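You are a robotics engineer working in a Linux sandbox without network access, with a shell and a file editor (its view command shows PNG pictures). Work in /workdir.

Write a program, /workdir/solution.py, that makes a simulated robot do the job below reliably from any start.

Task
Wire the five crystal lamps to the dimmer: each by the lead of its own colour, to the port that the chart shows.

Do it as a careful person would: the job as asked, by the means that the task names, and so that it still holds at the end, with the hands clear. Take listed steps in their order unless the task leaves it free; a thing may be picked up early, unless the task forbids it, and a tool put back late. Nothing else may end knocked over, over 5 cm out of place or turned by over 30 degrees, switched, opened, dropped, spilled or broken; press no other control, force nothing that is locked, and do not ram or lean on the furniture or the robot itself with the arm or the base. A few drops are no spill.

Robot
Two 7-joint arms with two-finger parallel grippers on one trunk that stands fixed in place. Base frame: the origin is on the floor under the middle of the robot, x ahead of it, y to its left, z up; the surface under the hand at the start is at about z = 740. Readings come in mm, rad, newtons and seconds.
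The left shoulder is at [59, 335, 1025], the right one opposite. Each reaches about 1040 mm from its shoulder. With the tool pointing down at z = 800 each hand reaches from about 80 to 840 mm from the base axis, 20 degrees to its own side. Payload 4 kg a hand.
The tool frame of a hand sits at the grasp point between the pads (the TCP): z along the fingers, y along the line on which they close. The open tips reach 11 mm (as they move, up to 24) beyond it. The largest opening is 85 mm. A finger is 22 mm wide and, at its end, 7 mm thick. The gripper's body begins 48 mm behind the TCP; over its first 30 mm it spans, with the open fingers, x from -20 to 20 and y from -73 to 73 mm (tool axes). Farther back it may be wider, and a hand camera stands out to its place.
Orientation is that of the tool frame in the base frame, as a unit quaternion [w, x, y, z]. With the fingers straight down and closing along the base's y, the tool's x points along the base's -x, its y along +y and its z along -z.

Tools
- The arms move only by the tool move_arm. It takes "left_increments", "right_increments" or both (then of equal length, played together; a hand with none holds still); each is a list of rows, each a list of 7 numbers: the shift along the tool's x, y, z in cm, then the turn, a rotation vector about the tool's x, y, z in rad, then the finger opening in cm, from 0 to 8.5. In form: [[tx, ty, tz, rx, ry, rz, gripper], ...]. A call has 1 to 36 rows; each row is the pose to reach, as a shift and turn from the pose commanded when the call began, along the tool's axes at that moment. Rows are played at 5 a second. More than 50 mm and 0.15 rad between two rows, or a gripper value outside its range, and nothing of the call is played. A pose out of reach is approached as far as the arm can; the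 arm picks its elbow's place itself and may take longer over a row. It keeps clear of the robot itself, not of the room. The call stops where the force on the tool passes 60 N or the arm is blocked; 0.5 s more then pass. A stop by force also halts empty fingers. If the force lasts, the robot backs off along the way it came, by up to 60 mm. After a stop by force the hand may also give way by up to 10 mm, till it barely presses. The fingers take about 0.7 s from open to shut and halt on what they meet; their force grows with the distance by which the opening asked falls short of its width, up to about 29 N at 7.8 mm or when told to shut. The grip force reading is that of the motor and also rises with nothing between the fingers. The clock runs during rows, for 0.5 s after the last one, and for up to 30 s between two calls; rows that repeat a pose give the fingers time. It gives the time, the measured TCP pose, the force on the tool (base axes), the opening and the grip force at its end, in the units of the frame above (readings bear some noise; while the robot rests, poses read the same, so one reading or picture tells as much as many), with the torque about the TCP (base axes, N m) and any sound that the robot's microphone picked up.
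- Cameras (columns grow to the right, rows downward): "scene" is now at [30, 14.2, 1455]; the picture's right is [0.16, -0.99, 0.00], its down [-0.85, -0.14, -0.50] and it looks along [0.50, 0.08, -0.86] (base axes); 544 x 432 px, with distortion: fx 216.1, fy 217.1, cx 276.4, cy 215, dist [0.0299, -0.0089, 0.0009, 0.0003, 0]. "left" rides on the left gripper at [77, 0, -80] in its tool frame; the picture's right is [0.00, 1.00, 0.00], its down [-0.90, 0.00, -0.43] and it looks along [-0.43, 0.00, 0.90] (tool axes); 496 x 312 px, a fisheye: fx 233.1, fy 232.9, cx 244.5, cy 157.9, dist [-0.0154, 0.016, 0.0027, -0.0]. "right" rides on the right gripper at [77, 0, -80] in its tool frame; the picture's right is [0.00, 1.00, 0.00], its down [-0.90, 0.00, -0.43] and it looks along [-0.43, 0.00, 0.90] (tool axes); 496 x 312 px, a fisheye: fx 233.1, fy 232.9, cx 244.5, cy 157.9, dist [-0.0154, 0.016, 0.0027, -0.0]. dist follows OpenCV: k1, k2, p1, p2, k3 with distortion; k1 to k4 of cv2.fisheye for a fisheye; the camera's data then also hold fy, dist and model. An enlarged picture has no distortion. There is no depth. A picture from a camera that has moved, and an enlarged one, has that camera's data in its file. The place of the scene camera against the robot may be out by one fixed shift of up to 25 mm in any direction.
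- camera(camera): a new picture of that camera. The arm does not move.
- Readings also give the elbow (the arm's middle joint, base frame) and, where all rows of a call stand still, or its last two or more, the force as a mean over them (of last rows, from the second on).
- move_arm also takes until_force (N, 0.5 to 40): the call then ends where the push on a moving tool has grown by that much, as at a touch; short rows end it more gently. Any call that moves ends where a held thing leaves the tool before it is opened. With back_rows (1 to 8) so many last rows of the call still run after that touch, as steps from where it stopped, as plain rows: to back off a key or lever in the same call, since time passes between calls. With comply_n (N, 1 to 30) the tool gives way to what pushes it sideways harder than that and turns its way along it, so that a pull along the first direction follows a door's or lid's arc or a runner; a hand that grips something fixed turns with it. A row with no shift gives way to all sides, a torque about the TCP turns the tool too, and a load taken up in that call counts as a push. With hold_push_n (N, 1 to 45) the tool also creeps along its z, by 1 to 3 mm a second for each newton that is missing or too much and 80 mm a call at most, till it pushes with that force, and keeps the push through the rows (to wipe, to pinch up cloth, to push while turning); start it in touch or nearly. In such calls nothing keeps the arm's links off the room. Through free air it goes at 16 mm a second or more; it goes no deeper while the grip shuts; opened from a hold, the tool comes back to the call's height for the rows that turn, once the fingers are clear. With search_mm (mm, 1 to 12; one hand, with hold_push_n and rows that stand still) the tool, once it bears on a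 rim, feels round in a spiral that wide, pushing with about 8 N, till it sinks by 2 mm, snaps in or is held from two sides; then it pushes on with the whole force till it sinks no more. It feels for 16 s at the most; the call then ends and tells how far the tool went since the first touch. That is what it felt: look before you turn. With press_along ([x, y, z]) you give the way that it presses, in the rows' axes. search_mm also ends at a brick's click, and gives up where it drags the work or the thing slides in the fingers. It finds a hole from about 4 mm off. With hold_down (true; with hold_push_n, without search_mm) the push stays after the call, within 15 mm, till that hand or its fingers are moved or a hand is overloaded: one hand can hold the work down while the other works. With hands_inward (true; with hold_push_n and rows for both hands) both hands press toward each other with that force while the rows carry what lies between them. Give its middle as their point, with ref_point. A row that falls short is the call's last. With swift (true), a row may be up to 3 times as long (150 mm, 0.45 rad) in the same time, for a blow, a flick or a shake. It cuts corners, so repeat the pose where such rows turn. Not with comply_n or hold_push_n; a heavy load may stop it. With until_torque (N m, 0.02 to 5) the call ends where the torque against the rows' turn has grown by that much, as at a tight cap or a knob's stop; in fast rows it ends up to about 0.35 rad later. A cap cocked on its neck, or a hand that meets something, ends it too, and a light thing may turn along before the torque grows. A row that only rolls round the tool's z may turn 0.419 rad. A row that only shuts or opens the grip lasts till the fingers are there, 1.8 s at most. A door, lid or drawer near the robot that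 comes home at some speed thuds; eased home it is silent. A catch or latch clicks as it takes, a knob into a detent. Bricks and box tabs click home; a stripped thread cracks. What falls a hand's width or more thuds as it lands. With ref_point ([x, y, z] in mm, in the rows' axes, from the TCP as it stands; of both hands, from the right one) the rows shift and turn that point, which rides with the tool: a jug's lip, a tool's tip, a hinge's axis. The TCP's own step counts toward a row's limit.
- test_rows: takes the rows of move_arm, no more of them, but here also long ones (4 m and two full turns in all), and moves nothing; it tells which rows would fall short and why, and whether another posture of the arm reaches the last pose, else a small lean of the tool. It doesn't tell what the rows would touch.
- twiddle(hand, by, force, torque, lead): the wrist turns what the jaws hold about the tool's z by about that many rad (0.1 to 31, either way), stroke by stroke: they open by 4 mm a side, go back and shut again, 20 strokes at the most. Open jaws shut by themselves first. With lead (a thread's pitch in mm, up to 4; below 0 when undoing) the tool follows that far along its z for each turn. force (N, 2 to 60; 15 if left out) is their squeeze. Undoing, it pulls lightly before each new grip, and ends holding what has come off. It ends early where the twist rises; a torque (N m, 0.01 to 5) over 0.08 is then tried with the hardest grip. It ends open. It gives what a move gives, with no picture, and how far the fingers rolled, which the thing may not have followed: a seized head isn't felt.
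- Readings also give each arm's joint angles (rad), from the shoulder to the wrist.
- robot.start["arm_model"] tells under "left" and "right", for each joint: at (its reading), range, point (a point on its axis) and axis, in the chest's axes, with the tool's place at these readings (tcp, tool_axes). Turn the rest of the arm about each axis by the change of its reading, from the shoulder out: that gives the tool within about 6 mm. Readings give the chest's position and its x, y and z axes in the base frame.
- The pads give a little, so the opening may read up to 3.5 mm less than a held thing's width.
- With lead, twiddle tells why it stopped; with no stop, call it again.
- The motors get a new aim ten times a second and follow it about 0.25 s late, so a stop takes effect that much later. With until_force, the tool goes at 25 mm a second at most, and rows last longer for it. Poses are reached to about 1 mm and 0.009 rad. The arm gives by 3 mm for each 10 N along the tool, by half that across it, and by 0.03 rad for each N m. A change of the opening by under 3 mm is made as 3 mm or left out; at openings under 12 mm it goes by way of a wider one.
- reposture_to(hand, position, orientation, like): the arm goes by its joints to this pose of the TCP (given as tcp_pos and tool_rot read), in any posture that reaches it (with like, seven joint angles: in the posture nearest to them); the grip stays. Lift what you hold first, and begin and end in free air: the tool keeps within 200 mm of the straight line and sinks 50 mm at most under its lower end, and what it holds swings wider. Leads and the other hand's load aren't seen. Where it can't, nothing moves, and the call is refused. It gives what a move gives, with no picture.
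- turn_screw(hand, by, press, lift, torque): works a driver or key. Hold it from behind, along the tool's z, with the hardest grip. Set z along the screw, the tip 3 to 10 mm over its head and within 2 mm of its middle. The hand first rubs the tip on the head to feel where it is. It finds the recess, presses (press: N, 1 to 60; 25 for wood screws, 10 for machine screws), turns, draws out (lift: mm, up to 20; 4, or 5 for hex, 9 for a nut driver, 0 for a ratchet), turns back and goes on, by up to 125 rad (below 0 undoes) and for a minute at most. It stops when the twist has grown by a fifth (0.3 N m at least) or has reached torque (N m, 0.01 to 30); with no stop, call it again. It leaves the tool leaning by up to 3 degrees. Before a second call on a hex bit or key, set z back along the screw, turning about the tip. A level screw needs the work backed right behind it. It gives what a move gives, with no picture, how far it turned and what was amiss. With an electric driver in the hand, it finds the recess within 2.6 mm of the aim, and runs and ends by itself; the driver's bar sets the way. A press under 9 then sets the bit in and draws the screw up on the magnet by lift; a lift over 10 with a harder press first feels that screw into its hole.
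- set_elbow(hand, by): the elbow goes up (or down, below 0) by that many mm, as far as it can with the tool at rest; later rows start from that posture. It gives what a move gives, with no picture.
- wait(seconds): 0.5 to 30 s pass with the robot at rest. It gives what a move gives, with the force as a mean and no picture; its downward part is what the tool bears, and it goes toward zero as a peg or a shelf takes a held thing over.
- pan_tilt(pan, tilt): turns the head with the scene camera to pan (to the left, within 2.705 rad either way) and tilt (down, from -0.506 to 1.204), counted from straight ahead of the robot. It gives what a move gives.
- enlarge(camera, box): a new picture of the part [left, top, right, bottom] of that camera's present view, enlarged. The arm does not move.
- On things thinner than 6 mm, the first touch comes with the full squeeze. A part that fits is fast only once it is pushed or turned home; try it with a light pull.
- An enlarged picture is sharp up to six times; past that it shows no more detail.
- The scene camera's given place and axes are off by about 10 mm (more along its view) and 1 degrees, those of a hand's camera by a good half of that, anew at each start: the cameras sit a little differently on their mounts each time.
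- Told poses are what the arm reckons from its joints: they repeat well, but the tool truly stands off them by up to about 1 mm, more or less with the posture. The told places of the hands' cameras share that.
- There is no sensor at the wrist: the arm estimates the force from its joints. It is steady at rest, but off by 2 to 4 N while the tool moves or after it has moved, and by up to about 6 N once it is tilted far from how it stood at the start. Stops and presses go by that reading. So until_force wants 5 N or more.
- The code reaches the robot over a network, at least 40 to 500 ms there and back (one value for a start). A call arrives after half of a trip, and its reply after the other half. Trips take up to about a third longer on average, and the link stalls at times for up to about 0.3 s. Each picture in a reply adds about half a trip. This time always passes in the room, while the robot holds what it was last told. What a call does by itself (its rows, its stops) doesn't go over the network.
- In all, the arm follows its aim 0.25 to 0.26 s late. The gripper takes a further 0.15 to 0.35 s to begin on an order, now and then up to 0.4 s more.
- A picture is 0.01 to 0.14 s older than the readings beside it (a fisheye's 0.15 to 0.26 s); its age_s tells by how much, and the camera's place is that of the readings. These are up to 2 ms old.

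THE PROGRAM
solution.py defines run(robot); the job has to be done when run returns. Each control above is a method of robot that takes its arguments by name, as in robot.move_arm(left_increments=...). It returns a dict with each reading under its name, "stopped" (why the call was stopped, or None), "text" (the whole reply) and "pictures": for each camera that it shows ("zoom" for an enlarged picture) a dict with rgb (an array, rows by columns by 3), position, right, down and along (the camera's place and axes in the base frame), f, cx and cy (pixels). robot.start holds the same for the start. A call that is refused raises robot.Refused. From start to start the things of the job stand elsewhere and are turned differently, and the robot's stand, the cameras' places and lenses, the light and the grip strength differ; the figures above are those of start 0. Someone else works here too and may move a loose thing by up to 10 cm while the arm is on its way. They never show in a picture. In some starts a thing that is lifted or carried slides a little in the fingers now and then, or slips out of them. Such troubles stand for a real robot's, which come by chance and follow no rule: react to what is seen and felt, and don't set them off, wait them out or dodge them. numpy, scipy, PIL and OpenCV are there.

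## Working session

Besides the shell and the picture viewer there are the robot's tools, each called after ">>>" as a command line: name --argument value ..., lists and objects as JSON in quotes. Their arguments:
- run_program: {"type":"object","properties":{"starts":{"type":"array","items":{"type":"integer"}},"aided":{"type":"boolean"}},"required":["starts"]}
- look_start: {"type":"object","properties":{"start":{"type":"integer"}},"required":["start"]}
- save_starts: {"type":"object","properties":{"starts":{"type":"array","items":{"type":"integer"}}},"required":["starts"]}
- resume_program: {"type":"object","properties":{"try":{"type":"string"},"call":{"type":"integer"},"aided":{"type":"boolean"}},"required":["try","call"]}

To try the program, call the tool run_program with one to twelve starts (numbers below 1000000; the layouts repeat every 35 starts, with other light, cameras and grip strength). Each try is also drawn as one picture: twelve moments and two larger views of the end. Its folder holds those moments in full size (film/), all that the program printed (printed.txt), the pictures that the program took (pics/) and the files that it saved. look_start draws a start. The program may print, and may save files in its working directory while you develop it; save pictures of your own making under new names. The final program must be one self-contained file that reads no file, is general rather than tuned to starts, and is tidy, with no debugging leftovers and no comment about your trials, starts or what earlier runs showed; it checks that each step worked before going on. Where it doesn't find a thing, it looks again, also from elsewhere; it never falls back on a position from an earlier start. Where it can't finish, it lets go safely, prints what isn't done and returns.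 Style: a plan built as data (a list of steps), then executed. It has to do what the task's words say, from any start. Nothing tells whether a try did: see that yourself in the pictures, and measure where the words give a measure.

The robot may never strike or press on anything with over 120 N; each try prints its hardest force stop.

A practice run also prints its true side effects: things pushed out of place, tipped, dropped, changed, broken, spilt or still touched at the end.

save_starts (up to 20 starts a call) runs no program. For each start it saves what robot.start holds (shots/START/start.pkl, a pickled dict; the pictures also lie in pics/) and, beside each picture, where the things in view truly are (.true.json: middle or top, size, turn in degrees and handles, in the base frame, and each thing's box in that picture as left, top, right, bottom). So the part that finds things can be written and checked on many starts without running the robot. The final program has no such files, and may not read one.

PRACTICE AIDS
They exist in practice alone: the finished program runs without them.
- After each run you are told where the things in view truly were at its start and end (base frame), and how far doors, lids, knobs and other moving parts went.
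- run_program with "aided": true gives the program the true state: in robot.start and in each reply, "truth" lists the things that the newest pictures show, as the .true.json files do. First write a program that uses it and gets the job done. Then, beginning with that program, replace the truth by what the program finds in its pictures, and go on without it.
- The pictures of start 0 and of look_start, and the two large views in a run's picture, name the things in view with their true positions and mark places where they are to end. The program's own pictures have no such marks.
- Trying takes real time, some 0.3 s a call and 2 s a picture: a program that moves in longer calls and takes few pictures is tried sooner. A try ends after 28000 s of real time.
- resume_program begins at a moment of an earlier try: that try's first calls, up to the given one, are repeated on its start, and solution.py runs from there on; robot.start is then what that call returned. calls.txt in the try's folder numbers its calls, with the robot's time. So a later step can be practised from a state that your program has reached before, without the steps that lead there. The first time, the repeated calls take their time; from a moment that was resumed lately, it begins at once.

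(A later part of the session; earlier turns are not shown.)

```bash
cd /workdir && cat src/g_scene.py
```

```text
# ---------------------------------------------------------------------------------- the workplace

class Workplace:
    """Where the dimmer and the lamps stand, which plugs are home, and how the hands get about between them."""

    def __init__(self, robot):
        self.rig = Rig(robot)
        self.dimmer, self.pattern, self.lamps, self.ends = None, None, {}, []

    # -- room to move

    @property
    def fixtures(self):
        return [fixture for fixture in (self.dimmer, *self.lamps.values()) if fixture]

    def fixture(self, end):
        return self.dimmer if end.port else self.lamps[end.colour]

    def seat(self, end, back=0.0):
        """The plug of this end when it is home, or so far back from there."""
        fixture = self.fixture(end)
        axis = heading(fixture.yaw)
        return Plug(fixture.socket(end.port or 3) - (SEATED + back) * axis, axis)

    def clearance(self, pose, opening):
        """The least gap between a hand at this pose and the dimmer, a lamp or a plug that is home."""
        half = opening / 2
        balls = np.array([(0, s * (half + y), z, r) for s in (1, -1) for y, z, r in ((2, 12, 11), (9, -15, 14))]
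                         + [(0, s * (0.4 * half + 30), -45, 22) for s in (1, -1)]
                         + [(0, 0, -85, 42), (0, 0, -130, 46), (0, 0, -190, 52), (0, 0, -260, 58), (77, 0, -90, 28)])
        points = pose[0] + balls[:, :3] @ pose[1].T
        gaps = [fixture.distance(points) for fixture in self.fixtures]
        gaps += [np.linalg.norm(points - self.seat(end, back).centre, axis=1) - PLUG_RADIUS
                 for end in self.ends if end.done for back in (-5, 10, 22)]
        return min([(gap - balls[:, 3]).min() for gap in gaps], default=100.0)

    def can_take(self, grip, plug, heights=(0.0, HOVER)):
        """Whether the arm reaches this grip's pose and so far above it, with its wrist in range and the hand clear."""
        poses = [shifted(grip.pose(plug), height * UP) for height in heights]
        return all(self.rig.overreach(grip.hand, *pose) <= 0 and self.rig.twist_room(grip.hand, *pose) > 0
                   and self.clearance(pose, grip.opening) > 1 for pose in poses)

    def go(self, hand, pose, opening=None, **options):
        """Travel to a pose, on a way that bends toward the robot where things are near."""
        start, width = self.rig.aim[hand], max(self.rig.width(hand), opening or 0)
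        needed = min(15, self.clearance(start, width) - 1, self.clearance(pose, width) - 1)
        for backs in sorted(product((0, 30, 60, 100, 150, 200), repeat=2), key=sum):
            way = [shifted(p, [-back, 0, 0]) for p, back in zip((start, pose), backs) if back] + [pose]
            if all(self.clearance(p, width) > needed for p in between(start, way, 15)):
                break
        self.rig.travel(hand, *way, opening=opening, **options)

    def carry(self, hand, pose):
        """Go to a pose slowly enough to feel it when a lead catches on something."""
        self.go(hand, pose, until_force=SNAG_FORCE, rest=1)

    def rise(self, hand):
        """Lift an empty hand out of the leads' reach. If a cord has caught on it, go back down and sidestep."""
        rig, (start, axes) = self.rig, self.rig.aim[hand]
        for step in ([0, 0, 0], [-45, 0, 0], [0, 45, 0], [0, -45, 0], [-90, 0, 0]):
            low = rig.within_reach(hand, at_height(start + step, max(start[2], 825.0)), axes), axes
            high = rig.within_reach(hand, at_height(low[0] - [60, 0, 0], 1000.0), axes), axes
            if any(step) and self.clearance(low, 30) < 3:
                continue
            if not rig.move(hand, low, high, until_force=SNAG_FORCE + 2)["stopped"]:
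                return
            note("  RISE", rig.reading["stopped"][:60], rig.pose(hand)[0], rig.force(hand))  #dev
            position = rig.aim[hand][0]
            rig.move(hand, (at_height(position, max(start[2], position[2] - 80)), axes), until_force=2 * SNAG_FORCE)
        raise Trouble(f"a cord has caught on the {hand} hand")

    def park(self, *hands):
        for hand in hands or HANDS:
            pose = np.array([380.0, 480.0 * SIDE[hand], 1030.0]), tool_axes(0.75 * SIDE[hand])
            if self.pattern is not None and self.rig.aim[hand][0][2] < 980:
                self.rise(hand)
            if np.linalg.norm(self.rig.aim[hand][0] - pose[0]) > 5:
                self.go(hand, pose, opening=30.0)

    # -- looking with the head

    def tiles(self, along, height=0.0):
        """Three enlarged pictures that together show a strip of the table, the middle one first."""
        self.park()
        x, y, _ = self.dimmer.centre if self.dimmer else (680.0, 0.0, 0.0)
        return [self.rig.look("scene", block(np.array([x, y + aside, TABLE]), 0, along, (-210, 210), (0, height)))
                for aside in (0, 400, -400)]

    def row_tiles(self):
        return self.tiles((-210, 260), 120.0)

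    def survey(self):
        """Find the dimmer and the lamps."""
        for pan, tilt in ((0, 0.95), (0.12, 0.85), (-0.12, 1.05), (0, 0.75)):
            self.park()
            self.rig.turn_head(pan, tilt)
            shots = self.row_tiles()
            rough = find_dimmer(shots)
            if rough is None:
                continue
            self.dimmer = refine_dimmer(shots, rough)
            self.lamps = find_lamps(shots, self.dimmer)
            note("survey", self.dimmer, self.lamps)  #dev
            if len(self.lamps) == len(COLOURS):
                return
        raise Trouble("the dimmer and the five lamps were not all found")

    def study_chart(self):
        """Read from the chart which port each lead belongs in."""
        for width, top in ((300, 400), (450, 480), (220, 360)):
            centre = at_height(self.dimmer.centre, TABLE) + [170, 0, 0]
            chart = read_chart(self.rig.look("scene", block(centre, 0, (-100, 100), (-width, width), (30, top))))
            if chart:
                self.ends = [End(colour, port) for colour in COLOURS for port in (chart[colour], None)]
                return
        raise Trouble("the chart could not be read")

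    def track(self, shots):
        """Take note of a dimmer or a lamp that has been moved, and of plugs that have come out."""
        seen = follow_dimmer(shots, self.dimmer, self.pattern)
        if seen is None:
            raise Trouble("the dimmer was not found again")
        if flat_distance(seen.centre, self.dimmer.centre) > 7 or abs(seen.yaw - self.dimmer.yaw) > 0.12:
            note("MOVED dimmer", self.dimmer, seen)  #dev
            self.dimmer = seen
        for end in self.ends:
            plugged = end.done and shows_plug(shots, self.seat(end), end.colour)
            if not end.port and not (plugged and end.colour in HUES):
                plugged = not self.lamps[end.colour].shows_hole(shots)
                if plugged and not (end.done and end.colour == "white"):
                    seen = find_lamps(shots, self.dimmer, [end.colour]).get(end.colour)
                    note("MOVED?", end.colour, self.lamps[end.colour], seen)  #dev
                    if seen and flat_distance(seen.centre, self.lamps[end.colour].centre) < 160:
                        self.lamps[end.colour], plugged = seen, False
            if end.done and not plugged:
                note("UNDONE", str(end))  #dev
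                end.done = False
                self.rig.heard.discard("pop")

    def overview(self):
        shots = self.tiles((-360, 240))
        self.track(shots)
        return Table(shots, self.dimmer, self.fixtures)

    # -- looking with a hand

    def viewpoint(self, hand, fixture, yaw, tilt, roll, distance):
        """A pose from which the hand's camera sees this fixture's face, turned, tilted and rolled so."""
        axes = tool_axes(fixture.yaw + yaw, tilt, roll)
        eye = fixture.centre - distance * axes @ [-0.37, 0, 0.93]
        position = self.rig.within_reach(hand, eye - axes @ self.rig.mount[hand][0], axes)
        while self.clearance((position, axes), 30) < 20:
            position += [-5, 0, 5]
        return position, axes

    def measure_socket(self, hand, fixture, port=3):
        """Place this fixture by one of its sockets, as the hand's camera sees it. Returns whether it did."""
        socket, half = fixture.socket(port), 100 if fixture.is_dimmer else 60
        shot = self.rig.look(hand, block(fixture.centre, fixture.yaw, (-25, 25), (-half, half), (-30, 40)))
        marks = shot.hit(socket_marks(shot, fixture), SOCKET_Z)
        holes = [hole for hole in marks if flat_distance(hole, socket) < (15 if fixture.is_dimmer else 40)]
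        if len(holes) != 1:
            note("  NOHOLE", fixture, marks)  #dev
            return False
        offset, face = (3 - port) * PORT_PITCH, ()
        if fixture.is_dimmer:
            free = [end.port for end in self.ends if end.port and not end.done]
            steps = (marks - holes[0]) @ fixture.frame[:2].T
            if any(abs(ahead) < 15 and round(port - left / PORT_PITCH) not in free for ahead, left in steps):
                note("  WRONGROW", steps)  #dev
                return False
            face = (max(-50, -92 - offset), min(50, 92 - offset)), 36
        yaw = face_heading([shot], holes[0], fixture.yaw + np.arange(-0.24, 0.24, 0.006), *face)
        note("  hole", port, fixture.frame @ (holes[0] - socket), np.degrees([fixture.yaw, yaw]), truth(shot, "dimmer" if fixture.is_dimmer else "lamp"))  #dev
        fixture.centre, fixture.yaw = holes[0] - offset * leftward(yaw), yaw
        return True

    # -- calibration

    def calibrate(self, hand):
        """Find how the hand's camera truly sits, from its fingers and several views of the dimmer's rings."""
        rig, sightings, seam, misfit = self.rig, [], None, np.inf
        views = [(0, 0.45, 0, 300), (0, 0.3, 0, 175), (0.6, 0.3, 0, 190), (0, 0.3, 0.4, 195), (0, 0.7, 0, 185),
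                 (0, 0.3, -0.4, 195), (-0.6, 0.3, 0, 190), (0, 0.1, 0, 195)]
        for view in views:
            pose = self.viewpoint(hand, self.dimmer, *view)
            if rig.twist_room(hand, *pose) < -0.1:
                continue
            self.go(hand, pose, opening=0.0, rest=1)
            if seam is None:
                rig.move(hand, rest=2)
                tcp, tool = rig.pose(hand)
                shot = rig.look(hand, tcp + np.array(list(product([11], (-25, 25), (-15, 25)))) @ tool.T)
                seam = shot, (tcp, tool), finger_seam(shot, (tcp, tool))
            spare = 18 if sightings else 70
            shot = rig.look(hand, block(self.dimmer.centre, self.dimmer.yaw, (-spare, spare), (-80 - spare, 80 + spare)))
            marks = socket_marks(shot, self.dimmer)
            dimmer = self.dimmer if sightings else dimmer_from_row(shot, marks)
            if dimmer is None:
                continue
            sightings += [(shot, port, pixel) for port, pixel in match_ports(shot, marks, dimmer, 16)]
            rig.fix[hand], dimmer, misfit = fit_hand_camera(sightings, dimmer, seam)
            for lamp in self.lamps.values():
                lamp.centre = lamp.centre + dimmer.centre - self.dimmer.centre
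            self.dimmer = dimmer
        note("cal", hand, len(sightings), misfit, rig.fix[hand], self.dimmer)  #dev
        self.park(hand)
        if len(sightings) < 20 or misfit > 0.6:
            raise Trouble(f"the {hand} camera could not be calibrated")

    def align_head(self):
        """Correct the head camera's pose, so that it sees the ports and the outer lamps where the hands do."""
        measured = []
        for hand in HANDS:
            colour = max(self.lamps, key=lambda colour: SIDE[hand] * self.lamps[colour].centre[1])
            lamp = self.lamps[colour]
            self.go(hand, self.viewpoint(hand, lamp, -lamp.yaw, 0.45, 0, 200), opening=0.0, rest=1)
            if self.measure_socket(hand, lamp):
                measured.append(colour)
            self.park(hand)
        shots = self.row_tiles()
        rough = find_dimmer(shots)
        if rough is None:
            raise Trouble("the dimmer was not found again")
        seen = refine_dimmer(shots, rough)
        lamps = find_lamps(shots, seen)
        pairs = [(seen.socket(port), self.dimmer.socket(port)) for port in PORTS]
        pairs += 2 * [(lamps[colour].centre, self.lamps[colour].centre) for colour in measured if colour in lamps]
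        sighted, true = np.swapaxes(pairs, 0, 1)
        self.rig.fix["scene"] = fit_head_camera(shots[0], shots[0].project(sighted), true)
        lamps = find_lamps([shot.correct(self.rig.fix["scene"]) for shot in shots], self.dimmer)
        self.lamps.update({colour: lamp for colour, lamp in lamps.items() if colour not in measured})
        self.pattern = top_print(shots, self.dimmer)
        note("head", self.rig.fix["scene"], self.lamps)  #dev
```

```bash
cd /workdir && cat src/h_job.py
```

```text
# ---------------------------------------------------------------------------------- the job

class Job(Workplace):
    """Wiring the leads. Each move of a plug begins with a fresh look at the whole table."""

    def __init__(self, robot):
        super().__init__(robot)
        self.failures = []

    def strikes(self, what, place):
        """How often this has failed at about this place."""
        return sum(what == failed and flat_distance(place.centre, point) < 20 for failed, point in self.failures)

    @contextmanager
    def attempt(self, what, place):
        try:
            yield
        except Trouble:
            self.failures.append((what, place.centre.copy()))
            raise

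    def seats(self, colour):
        return [self.seat(end) for end in self.ends if end.colour == colour and end.done]

    def open_ends(self, *colours):
        return [end for end in self.ends if end.colour in colours and not end.done]

    # -- choosing

    def order(self):
        """The colours in an order in which few leads are drawn from under others or laid over loose plugs."""
        table = self.overview()
        lying = {colour: [plug.centre[1] for plug in table.plugs(colour, [])] for colour in COLOURS}
        covered = {colour: table.crossings(colour) for colour in COLOURS}

        def harm(first, later):
            sockets = [self.seat(end).centre[1] for end in self.open_ends(first)]
            passed = sum(min(span) < y < max(span) for y in lying[later] for span in (sockets, sockets + lying[first]))
            return passed + 6 * (covered[first][later] > covered[later][first])

        harms = {pair: harm(*pair) for pair in permutations(COLOURS, 2)}
        return min(permutations(COLOURS), key=lambda order: sum(harms[pair] for pair in combinations(order, 2)))

    def next_move(self, plugs, ends):
        """Which plug goes to which socket now: so that the lead is not crossed over itself, nor its other plug dragged."""
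        def cost(move):
            plug, end = move
            target = self.seat(end)
            total = 100 * sum(self.strikes(hand, target) for hand in HANDS)
            total += 150 * sum(self.strikes(what, plug) for what in ("look", "firm", "light", "pull"))
            for other, rest in product(plugs, ends):
                if other is not plug and rest is not end:
                    side = np.clip((plug.centre[1] - other.centre[1]) / 40, -1, 1)
                    total += 400 * max(0, -side * np.sign(target.centre[1] - self.seat(rest).centre[1]))
                    total += np.clip(5 * (35 - side * (target.centre[1] - other.centre[1])), 0, 400)
                    total += 0.4 * flat_distance(target.centre, other.centre)
            return total

        return min(product(plugs, ends), key=cost)

    def pushers(self, end):
        """The grips, as upright as can be, with which a plug can be pushed into this end's socket."""
        able = []
        for hand, tilt in product(HANDS, TILTS):
            pose = Grip(hand, tilt).pose(self.seat(end, -12))
            if self.rig.overreach(hand, *pose) <= 0 and self.rig.twist_room(hand, *pose) > -0.2:
                able.append(Grip(hand, tilt))
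        least = min([grip.tilt for grip in able], default=0.0)
        return [grip for grip in able if grip.tilt <= max(least, TILTS[1])]

    def serves(self, grip, end):
        return grip.forward and Grip(grip.hand, grip.tilt, grip.kind) in self.pushers(end)

    def approach(self, plug, end, hands=HANDS):
        """The best grip with which one of these hands gets at this plug, if any does."""
        ways, seat = [], self.seat(end)
        for hand, tilt, turn in product(hands, TILTS, (0, 0.2, -0.2, 0.4, -0.4, np.pi)):
            grip = Grip(hand, tilt, "firm", turn)
            if self.can_take(grip, plug):
                strain = max(0, 80 + self.rig.overreach(hand, *grip.pose(seat))) + 120 * self.strikes(hand, seat)
                ways.append(((min(strain, 400) if self.serves(grip, end) else 500) + 900 * tilt + 150 * abs(turn), grip))
        return min(ways, key=lambda way: way[0], default=(0, None))[1]

    def choose_grip(self, plug, near, grip):
        """The firm grip if nothing is in its way, or a light one above cords that lie beside the plug, or None."""
        options = [(near.in_the_way(plug, grip.opening / 2 + 8) + 50 * self.strikes("firm", plug), grip),
                   (14 + 3 * near.in_the_way(plug, 6) + 50 * self.strikes("light", plug), replace(grip, kind="light", rise=4.5)),
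                   (70 + 100 * self.strikes("pull", plug), None)]
        note("  options", [cost for cost, _ in options])  #dev
        return min(options, key=lambda option: option[0])[1]

    # -- picking up

    def hover(self, colour, place, grip):
        """Look at a place on a lead from just above it. Returns the picture and the surroundings."""
        self.go(grip.hand, shifted(grip.pose(place), HOVER * UP), opening=grip.opening, rest=1)
        shot = self.rig.look(grip.hand, block(place.centre, place.yaw, (-70, 55), (-58, 58)))
        return shot, Surroundings(shot, colour, place, self.fixtures)

    def examine(self, colour, plug, grip):
        """Returns how this plug truly lies, and its surroundings."""
        shot, near = self.hover(colour, plug, grip)
        found = [(score - flat_distance(seen.centre, plug.centre) / 60, seen) for score, seen in spot_plugs(near.view, near.like)]
        if not found:
            raise Trouble(f"the {colour} plug is not where it was seen")
        seen = max(found, key=lambda option: option[0])[1]
        seen, filled = fit_plug(shot, Tones(shot.rgb, shot.scale(plug.centre)).likeness(colour), seen)
        note("examine", colour, grip, "head", plug, "fine", seen, filled, truth(shot, colour, seen))  #dev
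        if filled < 0.65:
            raise Trouble(f"the {colour} plug could not be made out")
        return seen, near

    def holds(self, grip):
        """Whether the opening is that of one plug, or of one cord, between the pads."""
        low, high = (1.2, 4.8) if grip.kind == "cord" else (12.3, 14.8)
        return self.rig.opening[grip.hand] == 0 and low < self.rig.width(grip.hand) < high

    def check_hold(self, colour, grip, plug):
        """See that the plug sits between the fingers as expected, with no other cord on it. Returns the picture."""
        shot = self.rig.look(grip.hand, block(plug.centre, plug.yaw, (-34, 45), (-22, 22)))
        share = strange_share(shot, colour, plug)
        note("  hold", self.rig.width(grip.hand), share, truth(shot, colour, plug))  #dev
        if not self.holds(grip) or share > 0.1:
            raise Trouble(f"the {colour} plug does not sit cleanly in the fingers")
        return shot

    def seize(self, colour, place, grip):
        """Close the fingers on a plug or a cord. Returns the grip as it was made."""
        rig, hand, pose = self.rig, grip.hand, grip.pose(place)
        rig.travel(hand, shifted(pose, 40 * UP), opening=grip.opening, until_force=15)
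        rig.move(hand, pose, step=8, rest=1, until_force=15)
        miss = place.frame @ (rig.pose(hand)[0] - pose[0])
        if miss[2] > 3:
            raise Trouble("the fingers did not get down to the table")
        rig.move(hand, opening=0.0)
        miss = place.frame @ (rig.pose(hand)[0] - pose[0])
        note("  shut", grip, rig.width(hand), rig.force(hand), miss)  #dev
        made = replace(grip, turn=0.0 if grip.forward else np.pi, rise=grip.rise + miss[2])
        try:
            if not self.holds(grip):
                raise Trouble(f"the {colour} lead was not gripped cleanly")
            if grip.kind != "cord" and grip.forward:
                lying = Plug(place.centre + miss[1] * place.frame[1], heading(place.yaw + grip.turn))
                shot = self.check_hold(colour, grip, lying)
                pitch = plug_pitch(shot, lying) if grip.kind == "firm" else 0.0
                note("  pitch", np.degrees(pitch))  #dev
                made = replace(made, pitch=pitch if abs(pitch) > 0.03 else 0.0)
        except Trouble:
            rig.move(hand, opening=grip.opening)
            raise
        return made

    def lift(self, grip, plug, near):
        """Draw a gripped plug from under what lies on its nose, and lift it."""
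        out = shifted(self.rig.aim[grip.hand], 6 * UP - near.way_out(plug) * plug.axis)
        self.rig.travel(grip.hand, shifted(self.rig.aim[grip.hand], 6 * UP), out,
                        shifted(out, (54 if grip.kind == "firm" else 18) * UP), until_force=SNAG_FORCE + 2)

    # -- laying down

    def free_spot(self, table, plug, grip, end):
        """A bare place where this grip can lay the plug, and from which a hand can take it to this end."""
        own = table.mask[end.colour] & (np.linalg.norm(table.view.points - plug.centre, axis=-1) > 110)
        room, seat, options = table.room(table.others(end.colour) | own), self.seat(end), []
        centres = at_height(self.dimmer.centre, PLUG_Z) + list(product(range(-230, -39, 12), range(-480, 481, 12), [0]))
        tether = sum(3 * np.maximum(0, np.linalg.norm(centres - home.centre, axis=1) - 0.7 * LEAD)
                     for home in self.seats(end.colour))
        for yaw in np.unique(np.round(np.r_[-0.4, 0, 0.4, wrap(plug.yaw + np.array([-1.2, -0.6, 0, 0.6, 1.2]))], 1)):
            gaps = table.view.at(room, centres[:, None] + np.outer((-40, -25, -10, 5, 20), heading(yaw))).min(1)
            costs = (14 * np.maximum(0, 34 - gaps) + 0.5 * np.linalg.norm(centres - plug.centre, axis=1) + tether
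                     + 0.25 * np.linalg.norm(centres - seat.centre, axis=1) + 50 * abs(yaw) + 30 * abs(wrap(yaw - plug.yaw)))
            costs += sum(150 * (np.linalg.norm(centres - point, axis=1) < 45) for what, point in self.failures if what == end.colour)
            options += [(cost, Plug(centre, heading(yaw))) for cost, centre in zip(costs, centres) if cost < 900]
        spots = [spot for _, spot in sorted(options, key=lambda option: option[0])]
        takers = self.pushers(end)
        for handed_on in (True, False):
            for spot in spots:
                near = [replace(spot, centre=spot.centre + [14, y, 0]) for y in (-15, 15)]
                if self.can_take(grip, spot, (0, 60)) and (not handed_on or any(
                        all(self.can_take(taker, place) for place in near) for taker in takers)):
                    return spot
        return plug

    def lay_down(self, grip, *spots):
        """Put what the hand holds down at the first of these spots that its lead lets it get to, or else where it is."""
        rig, hand, grip = self.rig, grip.hand, replace(grip, pitch=0.0)
        for pose in map(grip.pose, spots):
            far = flat_distance(rig.aim[hand][0], pose[0]) > 110 or rig.aim[hand][0][2] > 810
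            try:
                if rig.width(hand) > 1:
                    self.carry(hand, shifted(pose, (60 if far and grip.kind != "cord" else 24) * UP))
                break
            except Trouble as trouble:
                note("  lay_down", trouble, rig.force(hand))  #dev
        if rig.width(hand) > 1:
            position, axes = rig.aim[hand]
            below = at_height(position, pose[0][2] + 1.5), axes
            while self.clearance(below, grip.opening) < 0:
                below = shifted(below, [-10, 0, 0])
            rig.move(hand, (at_height(below[0], position[2]), axes), below, until_force=SNAG_FORCE)
        rig.move(hand, opening=24.0)

    # -- freeing a plug

    def pulls(self, table, colour, plug):
        """Ways to draw a plug to a bare place by its cord: (cost, grip, place on the cord, where to pull that)."""
        cord = table.trail(colour, plug.centre + 14 * plug.axis)
        others, homes = table.others(colour), self.seats(colour)
        apart, room, inland = table.distance(others), table.room(others), table.room(False)
        for length in range(58, min(len(cord) - 15, 280), 12):
            tangent = cord[length - 12] - cord[length + 12]
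            place = Plug(cord[length], tangent / np.linalg.norm(tangent))
            gap = table.view.at(apart, cord[length - 15:length + 16]).min()
            grips = [Grip(hand, tilt, "cord", turn) for turn, tilt, hand in product((0, np.pi), TILTS, HANDS)]
            grips = [grip for grip in grips if self.can_take(grip, place)][:3]
            if gap < 8 or any(flat_distance(place.centre, home.centre) < 90 for home in homes):
                continue
            for turn, draw in product(np.arange(-1.5, 1.6, 0.3), range(50, 200, 20)):
                axis = heading(plug.yaw + turn)
                spot = plug.centre - draw * axis
                goal = Plug(spot - (length - 15) * axis, heading(place.yaw + np.clip(wrap(plug.yaw + turn - place.yaw), -0.6, 0.6)))
                if any(flat_distance(goal.centre, home.centre) > LEAD - length - 70 for home in homes):
                    continue
                space = table.view.at(room, spot + np.outer((-25, 0, 20), axis)).min()
                cost = (0.4 * length + 20 * max(0, 22 - gap) + 200 * self.strikes("cord", place) + 10 * max(0, 30 - space)
                        + 0.4 * draw + 30 * abs(turn) + 40 * abs(wrap(plug.yaw + turn))
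                        + 120 * (table.view.at(inland, goal.centre[None])[0] < 5))
                for rank, grip in enumerate(grips):
                    yield cost + 10 * rank, grip, place, goal

    def draw_out(self, table, colour, plug):
        """Pull a plug that can't be gripped where it lies to a bare place."""
        ways = sorted(self.pulls(table, colour, plug), key=lambda way: way[0])
        self.failures.append(("pull", plug.centre.copy()))
        cost, grip, place, goal = next((way for way in ways if self.can_take(way[1], way[3], (0, 24))), (None,) * 4)
        note("DRAW", colour, plug, cost, grip, place, goal)  #dev
        if grip is None:
            raise Trouble(f"the {colour} plug can't be got at")
        self.park(*[hand for hand in HANDS if hand != grip.hand])
        with self.attempt("cord", place):
            _, near = self.hover(colour, place, grip)
            cord = near.cord_near(place)
            note("  cord", cord, cord and near.in_the_way(cord, grip.opening / 2 + 8))  #dev
            if cord is None or near.in_the_way(cord, grip.opening / 2 + 8) > 10 or not self.can_take(grip, cord):
                raise Trouble(f"the {colour} cord does not lie free there")
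            grip = self.seize(colour, cord, grip)
            self.rig.move(grip.hand, shifted(self.rig.aim[grip.hand], 18 * UP), until_force=SNAG_FORCE)
            self.lay_down(grip, goal, cord)

    # -- plugging in

    def sight_socket(self, end, grip):
        """Measure this end's socket from above, with the plug in the hand, on a line of sight past the fingers."""
        rig, hand, fixture = self.rig, grip.hand, self.fixture(end)
        socket = fixture.socket(end.port or 3)
        side, looks = np.sign(rig.pose(hand)[0][1] - socket[1]) or 1.0, 0
        for up, aside in product((90, 110, 135, 160), (28 * side, -28 * side, 45 * side)):
            position, axes = shifted(grip.pose(self.seat(end, 34)), up * UP + aside * leftward(fixture.yaw))
            position = rig.within_reach(hand, position, axes)
            eye, target = rig.mount[hand][0], (socket - position) @ axes
            _, beside, beyond = eye + (target - eye) * eye[0] / (eye[0] - target[0])
            if looks == 3 or self.clearance((position, axes), 14) < 8 or beyond < FINGERTIP + 8 and abs(beside) < 28:
                continue
            self.carry(hand, (position, axes))
            if not self.holds(grip):
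                raise Trouble(f"the {end.colour} plug has slipped out")
            note("  sight", str(end), up, aside, beside, beyond)  #dev
            if self.measure_socket(hand, fixture, end.port or 3):
                return
            looks += 1
        raise Trouble(f"the socket for {end} is not where it was seen")

    def line_up(self, end, grip):
        """Bring the plug before its socket, and measure from there how far to the side the hole lies."""
        rig, hand, fixture = self.rig, grip.hand, self.fixture(end)
        plug = self.seat(end, 23)
        before = grip.pose(plug)
        rig.travel(hand, shifted(grip.pose(self.seat(end, 30)), 34 * UP), before, until_force=SNAG_FORCE, rest=1)
        shot = self.check_hold(end.colour, grip, replace(plug, centre=plug.centre + rig.pose(hand)[0] - before[0]))
        misses = (shot.hit(socket_marks(shot, fixture), SOCKET_Z) - fixture.socket(end.port or 3)) @ fixture.frame.T
        note("  lined", misses, rig.force(hand))  #dev
        for miss in misses:
            if np.linalg.norm(miss) < 7:
                fixture.centre = fixture.centre + miss[1] * fixture.frame[1]
                break

    def plug_in(self, end, grip):
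        self.sight_socket(end, grip)
        self.line_up(end, grip)
        fixture, push = self.fixture(end), Push(self.rig, grip, self.seat(end))
        try:
            for up in (0.3, 3.0, -2.4):
                mouth = push.enter(up)
                if mouth is not None:
                    push.press(mouth + 6.5, up, mouth + 14)
                    fixture.centre = fixture.centre + max(0.0, push.depth - mouth - 9) * fixture.frame[0]
                    break
                push.through((-12, 0, up))
        finally:
            end.done = push.snapped
            note("  RESULT", str(end), grip.hand, end.done, "depth", push.depth, "aim", float((self.rig.aim[grip.hand][0] - push.home[0]) @ push.frame[0]))  #dev
            push.ease()
            if end.done:
                self.rig.move(grip.hand, opening=22.0)
            else:
                self.rig.move(grip.hand, shifted(push.home, (push.depth - 24) * push.frame[0]), step=8)
        if not end.done:
            raise Trouble(f"{end} did not go home")

    def press_home(self, end):
        """Give a plug that sits in its socket a push. Returns whether it snapped, and so had been loose."""
        rig, seat = self.rig, self.seat(end, 6)
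        grip = min(self.pushers(end), key=lambda grip: self.rig.overreach(grip.hand, *grip.pose(seat)) + 900 * grip.tilt)
        self.park(*[hand for hand in HANDS if hand != grip.hand])
        self.go(grip.hand, shifted(grip.pose(seat), 50 * UP - 10 * seat.axis), opening=22.0)
        rig.travel(grip.hand, shifted(grip.pose(seat), 25 * UP), grip.pose(seat), until_force=SNAG_FORCE)
        push = Push(rig, grip, seat)
        try:
            rig.move(grip.hand, opening=0.0)
            if self.holds(grip):
                push.press(0.0, 0.0, 11.0, lag=10.0)
        finally:
            push.ease()
            rig.move(grip.hand, opening=22.0)
        self.rise(grip.hand)
        note("PRESSED", str(end), push.snapped)  #dev
        return push.snapped

    # -- whole leads

    def advance(self, table, colour):
        """Bring one loose plug of this lead to a socket, or to a place from which it can be taken there."""
        plugs = table.plugs(colour, self.seats(colour), lambda plug: 0.25 * self.strikes("pull", plug))
        note("loose", colour, plugs)  #dev
        if not plugs:
            raise Trouble(f"no loose {colour} plug was found")
        plug, end = self.next_move(plugs, self.open_ends(colour))
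        grip = self.approach(plug, end) if self.strikes("look", plug) <= self.strikes("pull", plug) else None
        if grip:
            with self.attempt("look", plug):
                seen, near = self.examine(colour, plug, grip)
                if abs(wrap(seen.yaw - plug.yaw)) > 0.6 and self.approach(seen, end, [grip.hand]):
                    seen, near = self.examine(colour, seen, self.approach(seen, end, [grip.hand]))
            plug, grip = seen, self.approach(seen, end, [grip.hand])
        grip = grip and self.choose_grip(plug, near, grip)
        if grip is None:
            return self.draw_out(table, colour, plug)
        with self.attempt(grip.kind, plug):
            grip = self.seize(colour, plug, grip)
        try:
            with self.attempt(grip.kind, plug):
                self.lift(grip, plug, near)
            if self.serves(grip, end):
                with self.attempt(grip.hand, self.seat(end)):
                    self.plug_in(end, grip)
        finally:
            if not end.done:
                self.failures.append((colour, plug.centre.copy()))
                spot = self.free_spot(table, plug, grip, end)
                note("  spot", spot)  #dev
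                self.lay_down(grip, spot, plug)

    def connect(self, colour):
        """Plug both ends of this lead in."""
        for _ in range(9):
            try:
                if self.open_ends(colour):
                    save_state(self, colour)  #dev
                    table = self.overview()
                    self.advance(table, colour)
            except (Trouble, self.rig.robot.Refused) as trouble:
                note("TROUBLE", trouble)  #dev
                print(f"Looking again: {trouble}")
        if self.open_ends(colour):
            raise Trouble(f"the {colour} lead is not fully plugged in")

    def inspect(self):
        """Look over all connections. After a pop with no plug seen to be out, push them until one snaps."""
        self.overview()
        if "pop" in self.rig.heard:
            any(self.press_home(end) for end in self.ends if end.done)
            self.rig.heard.discard("pop")
            self.overview()


# ---------------------------------------------------------------------------------- the plan

@dataclass
class Step:
    name: str
    action: callable
    tries: int = 1
    essential: bool = False


def preparation(job):
    return [Step("find the dimmer and the lamps", job.survey, 2, True),
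            Step("read the chart", job.study_chart, 2, True),
            *[Step(f"calibrate the {hand} camera", partial(job.calibrate, hand), 3, True) for hand in HANDS],
            Step("align the head camera", job.align_head, 3, True)]


def wiring(job):
    """All leads, then an inspection; the later rounds only mend what is still or again undone."""
    leads = [Step(f"connect the {colour} lead", partial(job.connect, colour)) for colour in job.order()]
    return 3 * (leads + [Step("inspect the connections", job.inspect, 2)])


def execute(plan, errors):
    for step in plan:
        for left in reversed(range(step.tries)):
            try:
                step.action()
                break
            except errors as trouble:
                note("STEP", step.name, trouble)  #dev
                print(f"Could not {step.name}: {trouble}")
                if step.essential and not left:
                    raise


def run(robot):
    job, errors = Job(_hook(robot)), (Trouble, robot.Refused)
    try:
        execute(preparation(job), errors)
        execute(wiring(job), errors)
    except errors as trouble:
        print(f"Giving up: {trouble}")
    execute([Step("clear the hands", job.park, 2)], errors)
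    undone = [str(end) for end in job.ends if not end.done] if job.ends else ["any of the wiring"]
    print("Not done: " + "; ".join(undone) if undone else "All five lamps are wired.")
    note("END", undone); print(_log["t"], _log["calls"])  #dev
```

>>> resume_program --try "031_start6" --call 82 --aided true

```text
start 6: the program crashed; ended at 365 s after 120 calls; force stops 0; side effects: none; picture: runs/032_start6/film.png
truly, at the start (base frame, mm): orange lead middle [391.0, 216.0, 744.0]; orange plug middle [529.0, 182.0, 747.0], turned -131.0 degrees; orange plug middle [459.0, 82.0, 747.0], turned -128.0 degrees; white lead middle [318.0, -305.0, 742.0]; white plug middle [426.0, -207.0, 747.0], turned -72.0 degrees; white plug middle [462.0, -317.0, 747.0], turned -72.0 degrees; purple lead middle [423.0, -176.0, 743.0]; purple plug middle [564.0, -141.0, 747.0], turned -99.0 degrees; purple plug middle [545.0, -255.0, 747.0], turned -99.0 degrees; blue lead middle [418.0, 278.0, 743.0]; blue plug middle [544.0, 350.0, 747.0], turned -84.0 degrees; blue plug middle [558.0, 234.0, 747.0], turned -84.0 degrees; green lead middle [420.0, 50.0, 743.0]; green plug middle [557.0, 98.0, 747.0], turned -94.0 degrees; green plug middle [549.0, -17.0, 747.0], turned -94.0 degrees; amethyst lamp middle [673.0, -193.0, 827.0], turned -86.0 degrees
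truly, at the end (base frame, mm): orange lead middle [470.0, 13.0, 752.0]; orange plug middle [582.0, -54.0, 769.0], turned -91.0 degrees; orange plug middle [590.0, 19.0, 769.0], turned -94.0 degrees; white lead middle [318.0, -305.0, 742.0]; white plug middle [426.0, -207.0, 747.0], turned -72.0 degrees; white plug middle [462.0, -317.0, 747.0], turned -72.0 degrees; purple lead middle [423.0, -176.0, 743.0]; purple plug middle [564.0, -141.0, 747.0], turned -99.0 degrees; purple plug middle [545.0, -255.0, 747.0], turned -99.0 degrees; blue lead middle [418.0, 278.0, 743.0]; blue plug middle [544.0, 350.0, 747.0], turned -84.0 degrees; blue plug middle [558.0, 234.0, 747.0], turned -84.0 degrees; green lead middle [420.0, 50.0, 743.0]; green plug middle [557.0, 98.0, 747.0], turned -94.0 degrees; green plug middle [549.0, -17.0, 747.0], turned -94.0 degrees; end ball middle [414.0, 550.0, 758.0], turned -90.0 degrees
Traceback (most recent call last):
  File "solution.py", line 1771, in run
    trials(job, "orange", "left", plan)
    ~~~~~~^^^^^^^^^^^^^^^^^^^^^^^^^^^^^
  File "solution.py", line 1736, in trials
    plug, near = job.examine(colour, plug, grip)
                 ~~~~~~~~~~~^^^^^^^^^^^^^^^^^^^^
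  File "solution.py", line 1325, in examine
    shot, near = self.hover(colour, plug, grip)
                 ~~~~~~~~~~^^^^^^^^^^^^^^^^^^^^
  File "solution.py", line 1319, in hover
    self.go(grip.hand, shifted(grip.pose(place), HOVER * UP), opening=grip.opening, rest=1)
            ^^^^^^^^^
AttributeError: 'NoneType' object has no attribute 'hand'
```

```bash
cd /workdir && ls runs/032_start6 | head -30; cat runs/032_start6/log.txt | cut -c1-400 | tail -40; cat src/dev.py
```

```text
calls.txt
film
film.png
log.txt
pics
printed.txt
s038_tiles_scene.pkl
s039_tiles_scene.pkl
s040_tiles_scene.pkl
s041_hover_left.pkl
s042_check_hold_left.pkl
s043_measure_socket_left.pkl
s044_check_hold_left.pkl
s045_trials_left.pkl
s046_tiles_scene.pkl
s047_tiles_scene.pkl
s048_tiles_scene.pkl
s049_hover_left.pkl
s050_check_hold_left.pkl
s051_measure_socket_left.pkl
s052_check_hold_left.pkl
s053_trials_left.pkl
s054_tiles_scene.pkl
s055_tiles_scene.pkl
s056_tiles_scene.pkl
s057_hover_left.pkl
s058_check_hold_left.pkl
s059_measure_socket_left.pkl
s060_check_hold_left.pkl
s061_trials_left.pkl
c111 s45 t186 TRIAL orange 8 2 12 2 0 | 0.10 True mouth -6.0 [(-3.0,0.3,-15,0,2),(2.8,-0.1,-24,1,8),(2.8,-0.1,4,2,-4)] [T [-0.83 0.22 0.10] -0.27 90]
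c116 s45 t192    HEARD heard: pop
c149 s53 t261 TRIAL white 8 2 12 2 0 | 0.10 True mouth -5.9 [(-2.8,0.2,-16,1,3),(3.2,-0.3,-25,3,7),(3.2,-0.3,2,0,-1)] [T [-1.1 -0.57 0.30] -0.021 90]
c154 s53 t266    HEARD heard: pop
c186 s61 t337 TRIAL 4 8 2 12 2 0 | 0.10 True mouth -7.1 [(-4.2,-0.5,-15,0,2),(2.5,-0.8,-23,1,8),(2.5,-0.8,2,-4,-2)] [T [-0.40 -0.41 0.80] -0.26 90]

import pickle as _pk, json as _js
_log = {"n": 0, "truth": None, "tag": ""}
def _hook(robot):
    class R:
        start = robot.start; Refused = robot.Refused
        def __getattr__(s, k):
            fn = getattr(robot, k)
            def call(**a):
                r = fn(**a); _log["calls"] = _log.get("calls", 0) + 1; _log["t"] = r.get("time_s", _log.get("t"))
                for line in r["text"].split("\n"):
                    if "heard" in line and line.strip() != "heard: snap": note("   HEARD", line)
                if "truth" in r and k == "enlarge": _log["truth"] = r["truth"]
                return r
            return call
    return R()
_look = Rig.look
def _dlook(self, camera, points):
    import sys
    s = _look(self, camera, points); _log["n"] += 1
    who = sys._getframe(1).f_code.co_name
    s.name = f"s{_log['n']:03d}_{who}_{camera}"; s.truth = _log["truth"]
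    _pk.dump(dict(png=cv2.imencode('.png', s.rgb[..., ::-1])[1], f=s.f, centre=s.centre, told=s.told, fix=self.fix[camera].copy(), truth=_log["truth"], camera=camera,
                  pose=None if camera == "scene" else self.pose(camera), call=_log.get("calls"), points=np.array(points), tag=_log["tag"],
                  width=None if camera == "scene" else self.width(camera)), open(s.name + ".pkl", "wb"))
    return s
Rig.look = _dlook
def _fmt(v):
    if isinstance(v, (Fixture, Plug)): return f"({v.centre[0]:.1f},{v.centre[1]:.1f},{v.centre[2]:.1f}|{np.degrees(v.yaw):.1f})"
    if isinstance(v, Grip): return f"<{v.hand[0]}{v.tilt},{v.kind},y{v.turn:.1f}>"
    if isinstance(v, dict): return " ".join(f"{k}:{_fmt(x)}" for k, x in v.items())
    if isinstance(v, (list, tuple, np.ndarray)): return "[" + " ".join(_fmt(x) for x in v) + "]"
    if isinstance(v, (float, np.floating)): return f"{v:.1f}" if abs(v) >= 1 else f"{v:.3f}" if abs(v) < .05 else f"{v:.2f}"
    return str(v)
def note(*a):
    open("log.txt", "a").write(f"c{_log.get('calls')} s{_log['n']} t{_log.get('t') or 0:.0f} " + " ".join(_fmt(x) for x in a) + "\n")
def truth(shot, name, plug=None):
    T = [t for t in (shot.truth or []) if t["name"].endswith(name + (" plug" if plug else ""))]
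    if not T: return ""
    if plug is None: return "T", [(t["name"], t["centre"], t["yaw"] + 90) for t in T]
    t = min(T, key=lambda t: np.linalg.norm(t["centre"] - plug.centre))
    return "T", np.array([plug.axis, leftward(plug.yaw), UP]) @ (t["centre"] - plug.centre), np.degrees(wrap(np.radians(t["yaw"] + 90) - plug.yaw)), t.get("tilt")
import dataclasses as _dc
def _plain(v):
    if _dc.is_dataclass(v) and not isinstance(v, type): return {"__dc__": type(v).__name__, **{f.name: _plain(getattr(v, f.name)) for f in _dc.fields(v)}}
    if isinstance(v, dict): return {k: _plain(x) for k, x in v.items()}
    if isinstance(v, (list, tuple)): return type(v)(_plain(x) for x in v)
    return v
def _rich(v):
        d = {k: _rich(x) for k, x in v.items() if k != "__dc__"}
        return globals()[v["__dc__"]](**d) if "__dc__" in v else d
    if isinstance(v, (list, tuple)): return type(v)(_rich(x) for x in v)
    return v
def save_state(job, tag=""):
    rig = {k: v for k, v in vars(job.rig).items() if k not in ("robot", "reading", "lens")}
    lens = {c: {k: (np.zeros(np.shape(v), np.uint8) if k == "rgb" else v) for k, v in p.items()} for c, p in job.rig.lens.items()}
    import gzip
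    _pk.dump((_plain({k: v for k, v in vars(job).items() if k not in ("rig", "table")}), _plain(rig), lens, dict(_log, truth=None)), gzip.open(f"state_{_log.get('calls', 0)}.gz", "wb"))
    note("STATE", tag)
def restore(robot, run, call):
    import gzip
    j, r, lens, log = _pk.load(gzip.open(f"/workdir/runs/{run}/state_{call}.gz"))
    job = Job.__new__(Job); job.rig = Rig.__new__(Rig); vars(job).update(_rich(j)); vars(job.rig).update(_rich(r))
    job.rig.robot = _hook(robot); job.rig.reading = robot.start; job.rig.lens = lens; _log.update(log)
    return job
```

View /workdir/runs/032_start6/film.png

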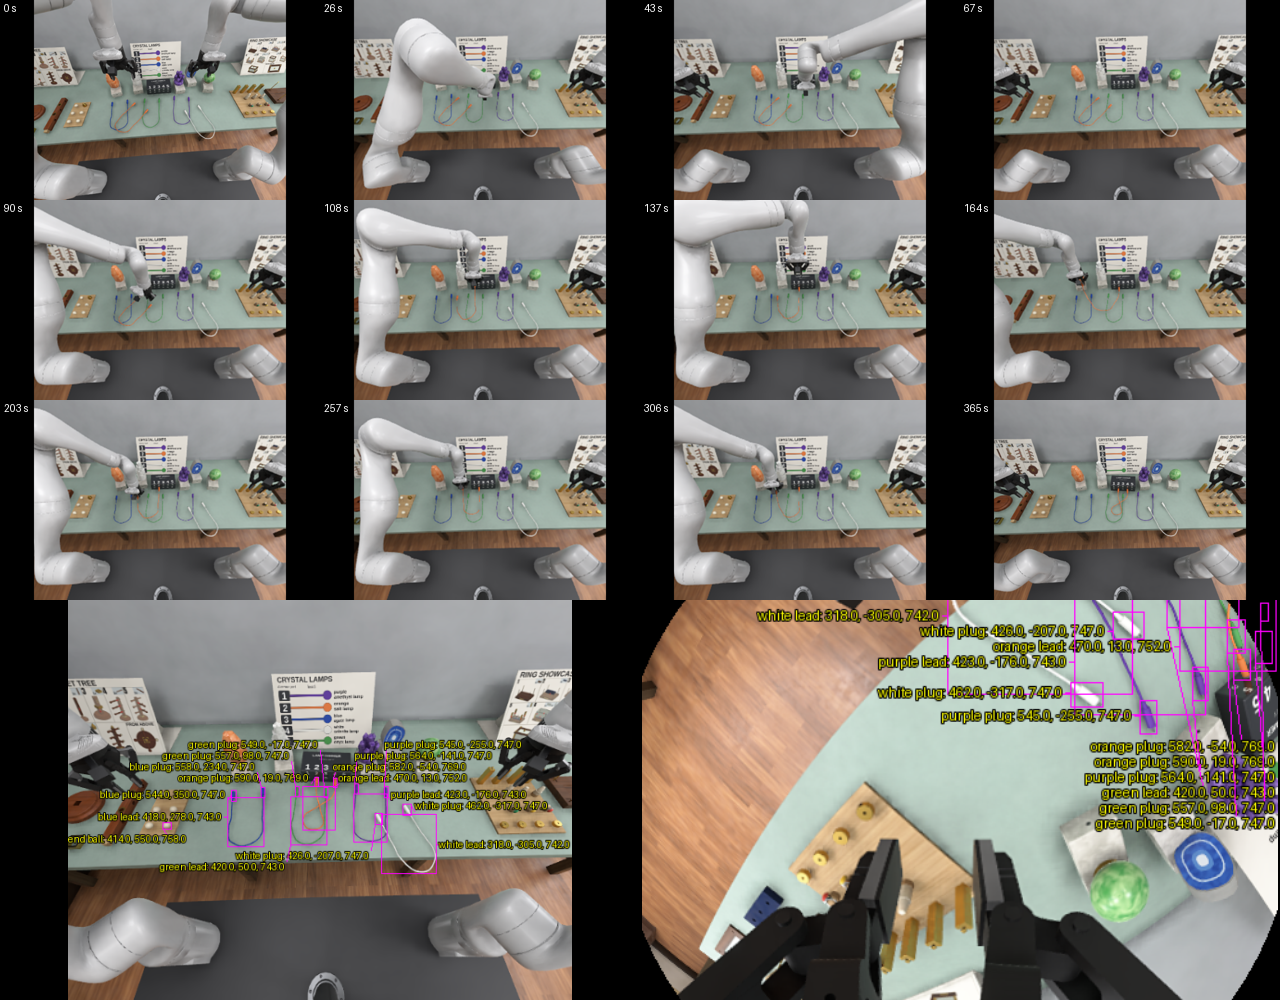

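```bash
cd /workdir && python3 sm.py 031_start6 | cut -c1-260; grep -n "RESULT" runs/031_start6/log.txt | cut -c1-200
```

```text
== 031_start6 15 moves; peaks 6 28 23 17 17 9 20 7 19 17 28 24 21
c58 s30 or (459,82|-37) opt[3.2,14,70] l0.1 =>2 6N
c82 s37 or (540,184|4) l0.1 =>L 28N FAIL spot(559,277|0) !orange lead in its lamp did not go home
c125 s44 or (554,275|25) l0.1 =>L 23N
c159 s51 wh (426,-206|18) l0.1 =>L 17N
c186 s58 wh (450,-257|-88) r0.1 p-2.9 =>4 17N
c216 s65 pu (543,-254|-22) r0.1 =>L 9N
c243 s72 pu (566,-139|-19) l0.1 =>1 20N
c274 s79 gr (547,-17|-3) r0.1 =>L 7N
c299 s86 gr (529,3|66) r0.1,y-0.2 p7.4 =>5 19N
c329 s93 bl (557,233|6) l0.1 spot(558,181|0)
c344 s98 bl (556,182|-3) r0.1 =>L 17N
c372 s105 bl (500,108|93) opt[105,14,70] l0.1,light spot(390,-166|-22)
c387 s110 bl (394,-154|34) l0.1 =>3 28N FAIL spot(488,-93|0) !blue lead in port 3 did not go home
c430 s117 bl !MOVED dimmer (634.1,-21.8,770.0|0.9) (628.2,-17.6,770.0|-1.9 (482,-92|6) r0.1 p2.9 =>3 24N FAIL spot(514,-245|0) !blue lead in port 3 did not go home
c470 s124 bl (511,-244|-2) r0.1 p4.0 =>3 21N
c512 t1059 !END []
26:c80 s37 t125   RESULT the orange lead in port 2 left True depth 0.19 aim 3.5
60:c120 s44 t196   RESULT the orange lead in its lamp left False depth 13.2 aim 22.0
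90:c157 s51 t266   RESULT the orange lead in its lamp left True depth 3.4 aim 14.2
111:c184 s58 t333   RESULT the white lead in its lamp left True depth 1.6 aim 5.3
135:c214 s65 t394   RESULT the white lead in port 4 right True depth 2.7 aim 8.5
156:c241 s72 t450   RESULT the purple lead in its lamp right True depth 1.7 aim 5.2
181:c272 s79 t516   RESULT the purple lead in port 1 left True depth 3.1 aim 10.3
200:c297 s86 t583   RESULT the green lead in its lamp right True depth -0.51 aim 1.6
224:c327 s93 t641   RESULT the green lead in port 5 right True depth 1.9 aim 8.9
254:c370 s105 t756   RESULT the blue lead in its lamp right True depth 1.1 aim 6.4
296:c425 s117 t879   RESULT the blue lead in port 3 left False depth 15.5 aim 21.6
330:c465 s124 t961   RESULT the blue lead in port 3 right False depth 10.7 aim 17.5
357:c499 s131 t1043   RESULT the blue lead in port 3 right True depth 0.71 aim 9.5
```

```bash
cd /workdir && cat lg.sh; ./lg.sh 031_start6 82 125 | cut -c1-200
```

```text
#!/bin/bash
# lg.sh run from to
awk -v a=$2 -v b=$3 '{n=substr($1,2)+0; if(n>=a&&n<=b) print}' /workdir/runs/$1/log.txt | grep -v -E "parked|STATE${4:+|$4}" | sed 's/,746.8|/|/g; s/,770.0|/|/g; s/0\.000/0/g; s/the //g' | cut -c1-${W:-165}
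c87 s40 t140 loose orange [(543.1,183.4|7.5)]
c89 s41 t146 examine orange <l0.1,firm,y0.0> head (543.1,183.4|7.5) fine (540.5,184.0|4.5) 0.95 [T [0.48 -0.027 0.20] -0.51 90]
c89 s41 t146   options [0 14.0 70]
c92 s41 t154   shut <l0.1,firm,y0.0> 13.5 [2.4 1.7 2.6] [0.33 0.24 0.62]
c93 s42 t154   hold 13.5 0 [T [0.48 -0.27 0.20] 0.49 90]
c93 s42 t154   pitch 0.57
c95 s42 t164   sight orange lead in its lamp 90 -28.0 18.6 46.9
c96 s43 t164   hole 3 [-0.17 -0.37 0] [16.6 16.3] [T [[salt lamp [682.0 334.0 835.0] 16.0]]]
c98 s44 t170   hold 13.5 0 [T [0.16 0.036 -0.30] -0.27 90]
c98 s44 t170   lined [[0.28 0.16 0]] [1.3 0.60 0.90]
c99 s44 t171    to [-13.0 0 0.30] [-12.9 -0.12 0.10] [-1.7 -0.95 1.2] 
c100 s44 t172    to [-8.0 0 0.30] [-8.0 0.10 0.40] [1.1 -0.53 -1.5] 
c101 s44 t173    to [-6.5 0 0.30] [-7.6 -0.11 0.40] [0.012 -0.32 -1.3] 
c102 s44 t174    to [-5.0 0 0.30] [-6.5 -0.64 0.70] [-1.8 -0.51 -1.2] 
c103 s44 t175    to [-3.5 0 0.30] [-5.8 -0.32 -0.10] [-4.4 0.15 -0.20] 
c104 s44 t179    to [0.70 0 0.60] [-3.5 -0.27 -0.10] [-7.8 1.9 0.50] 
c105 s44 t180    to [2.0 0.93 -1.7] [-3.4 -0.20 -0.10] [-11.0 2.3 4.7] 
c106 s44 t182    to [3.3 2.1 -2.9] [-2.9 0.07 0.10] [-11.7 -0.44 5.9] 
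c107 s44 t182    to [4.6 1.8 -3.6] [-2.8 0.043 0.40] [-14.0 -0.09 7.9] 
c108 s44 t184    to [5.9 1.8 -4.3] [-2.3 -0.001 -0.20] [-17.8 0.91 9.8] 
c109 s44 t184    to [7.2 2.3 -4.5] [-1.5 -0.22 -1.2] [-17.6 -0.60 8.5] 
c110 s44 t186    to [8.5 2.0 -5.5] [-1.0 -0.049 -1.9] [-19.5 0.28 8.8] 
c111 s44 t187    to [9.8 2.1 -6.4] [-0.71 -0.037 -2.3] [-20.9 0.98 10.1] 
c112 s44 t188    to [11.1 2.6 -6.3] [-0.65 -0.16 -2.6] [-22.2 0.017 10.0] 
c113 s44 t189    to [12.4 2.6 -6.3] [-0.21 -0.08 -2.9] [-22.4 0.39 10.0] 
c114 s44 t190    to [13.7 2.8 -6.3] [0.21 -0.10 -3.2] [-23.6 1.4 9.1] 
c115 s44 t191    to [15.0 3.5 -6.9] [0.97 -0.32 -4.1] [-26.1 0.44 9.9] 
c116 s44 t192    to [16.3 3.7 -7.0] [1.2 -0.19 -4.3] [-26.5 -0.49 10.1] 
c117 s44 t193    to [17.6 3.4 -6.9] [2.1 -0.026 -4.7] [-26.8 -0.60 9.7] 
c118 s44 t194    to [18.9 3.1 -7.1] [3.3 0.05 -5.3] [-27.6 -1.2 8.7] 
c119 s44 t195    to [20.2 2.5 -8.0] [5.1 0.026 -6.3] [-26.3 1.3 10.1] 
c120 s44 t196    to [21.5 3.2 -8.0] [13.2 -0.048 -7.3] [-13.8 1.3 4.2] 
c120 s44 t196   RESULT orange lead in its lamp left False depth 13.2 aim 22.0
c122 s44 t198   spot (559.1,277.4|0.0)
c125 s44 t205 TROUBLE orange lead in its lamp did not go home
```

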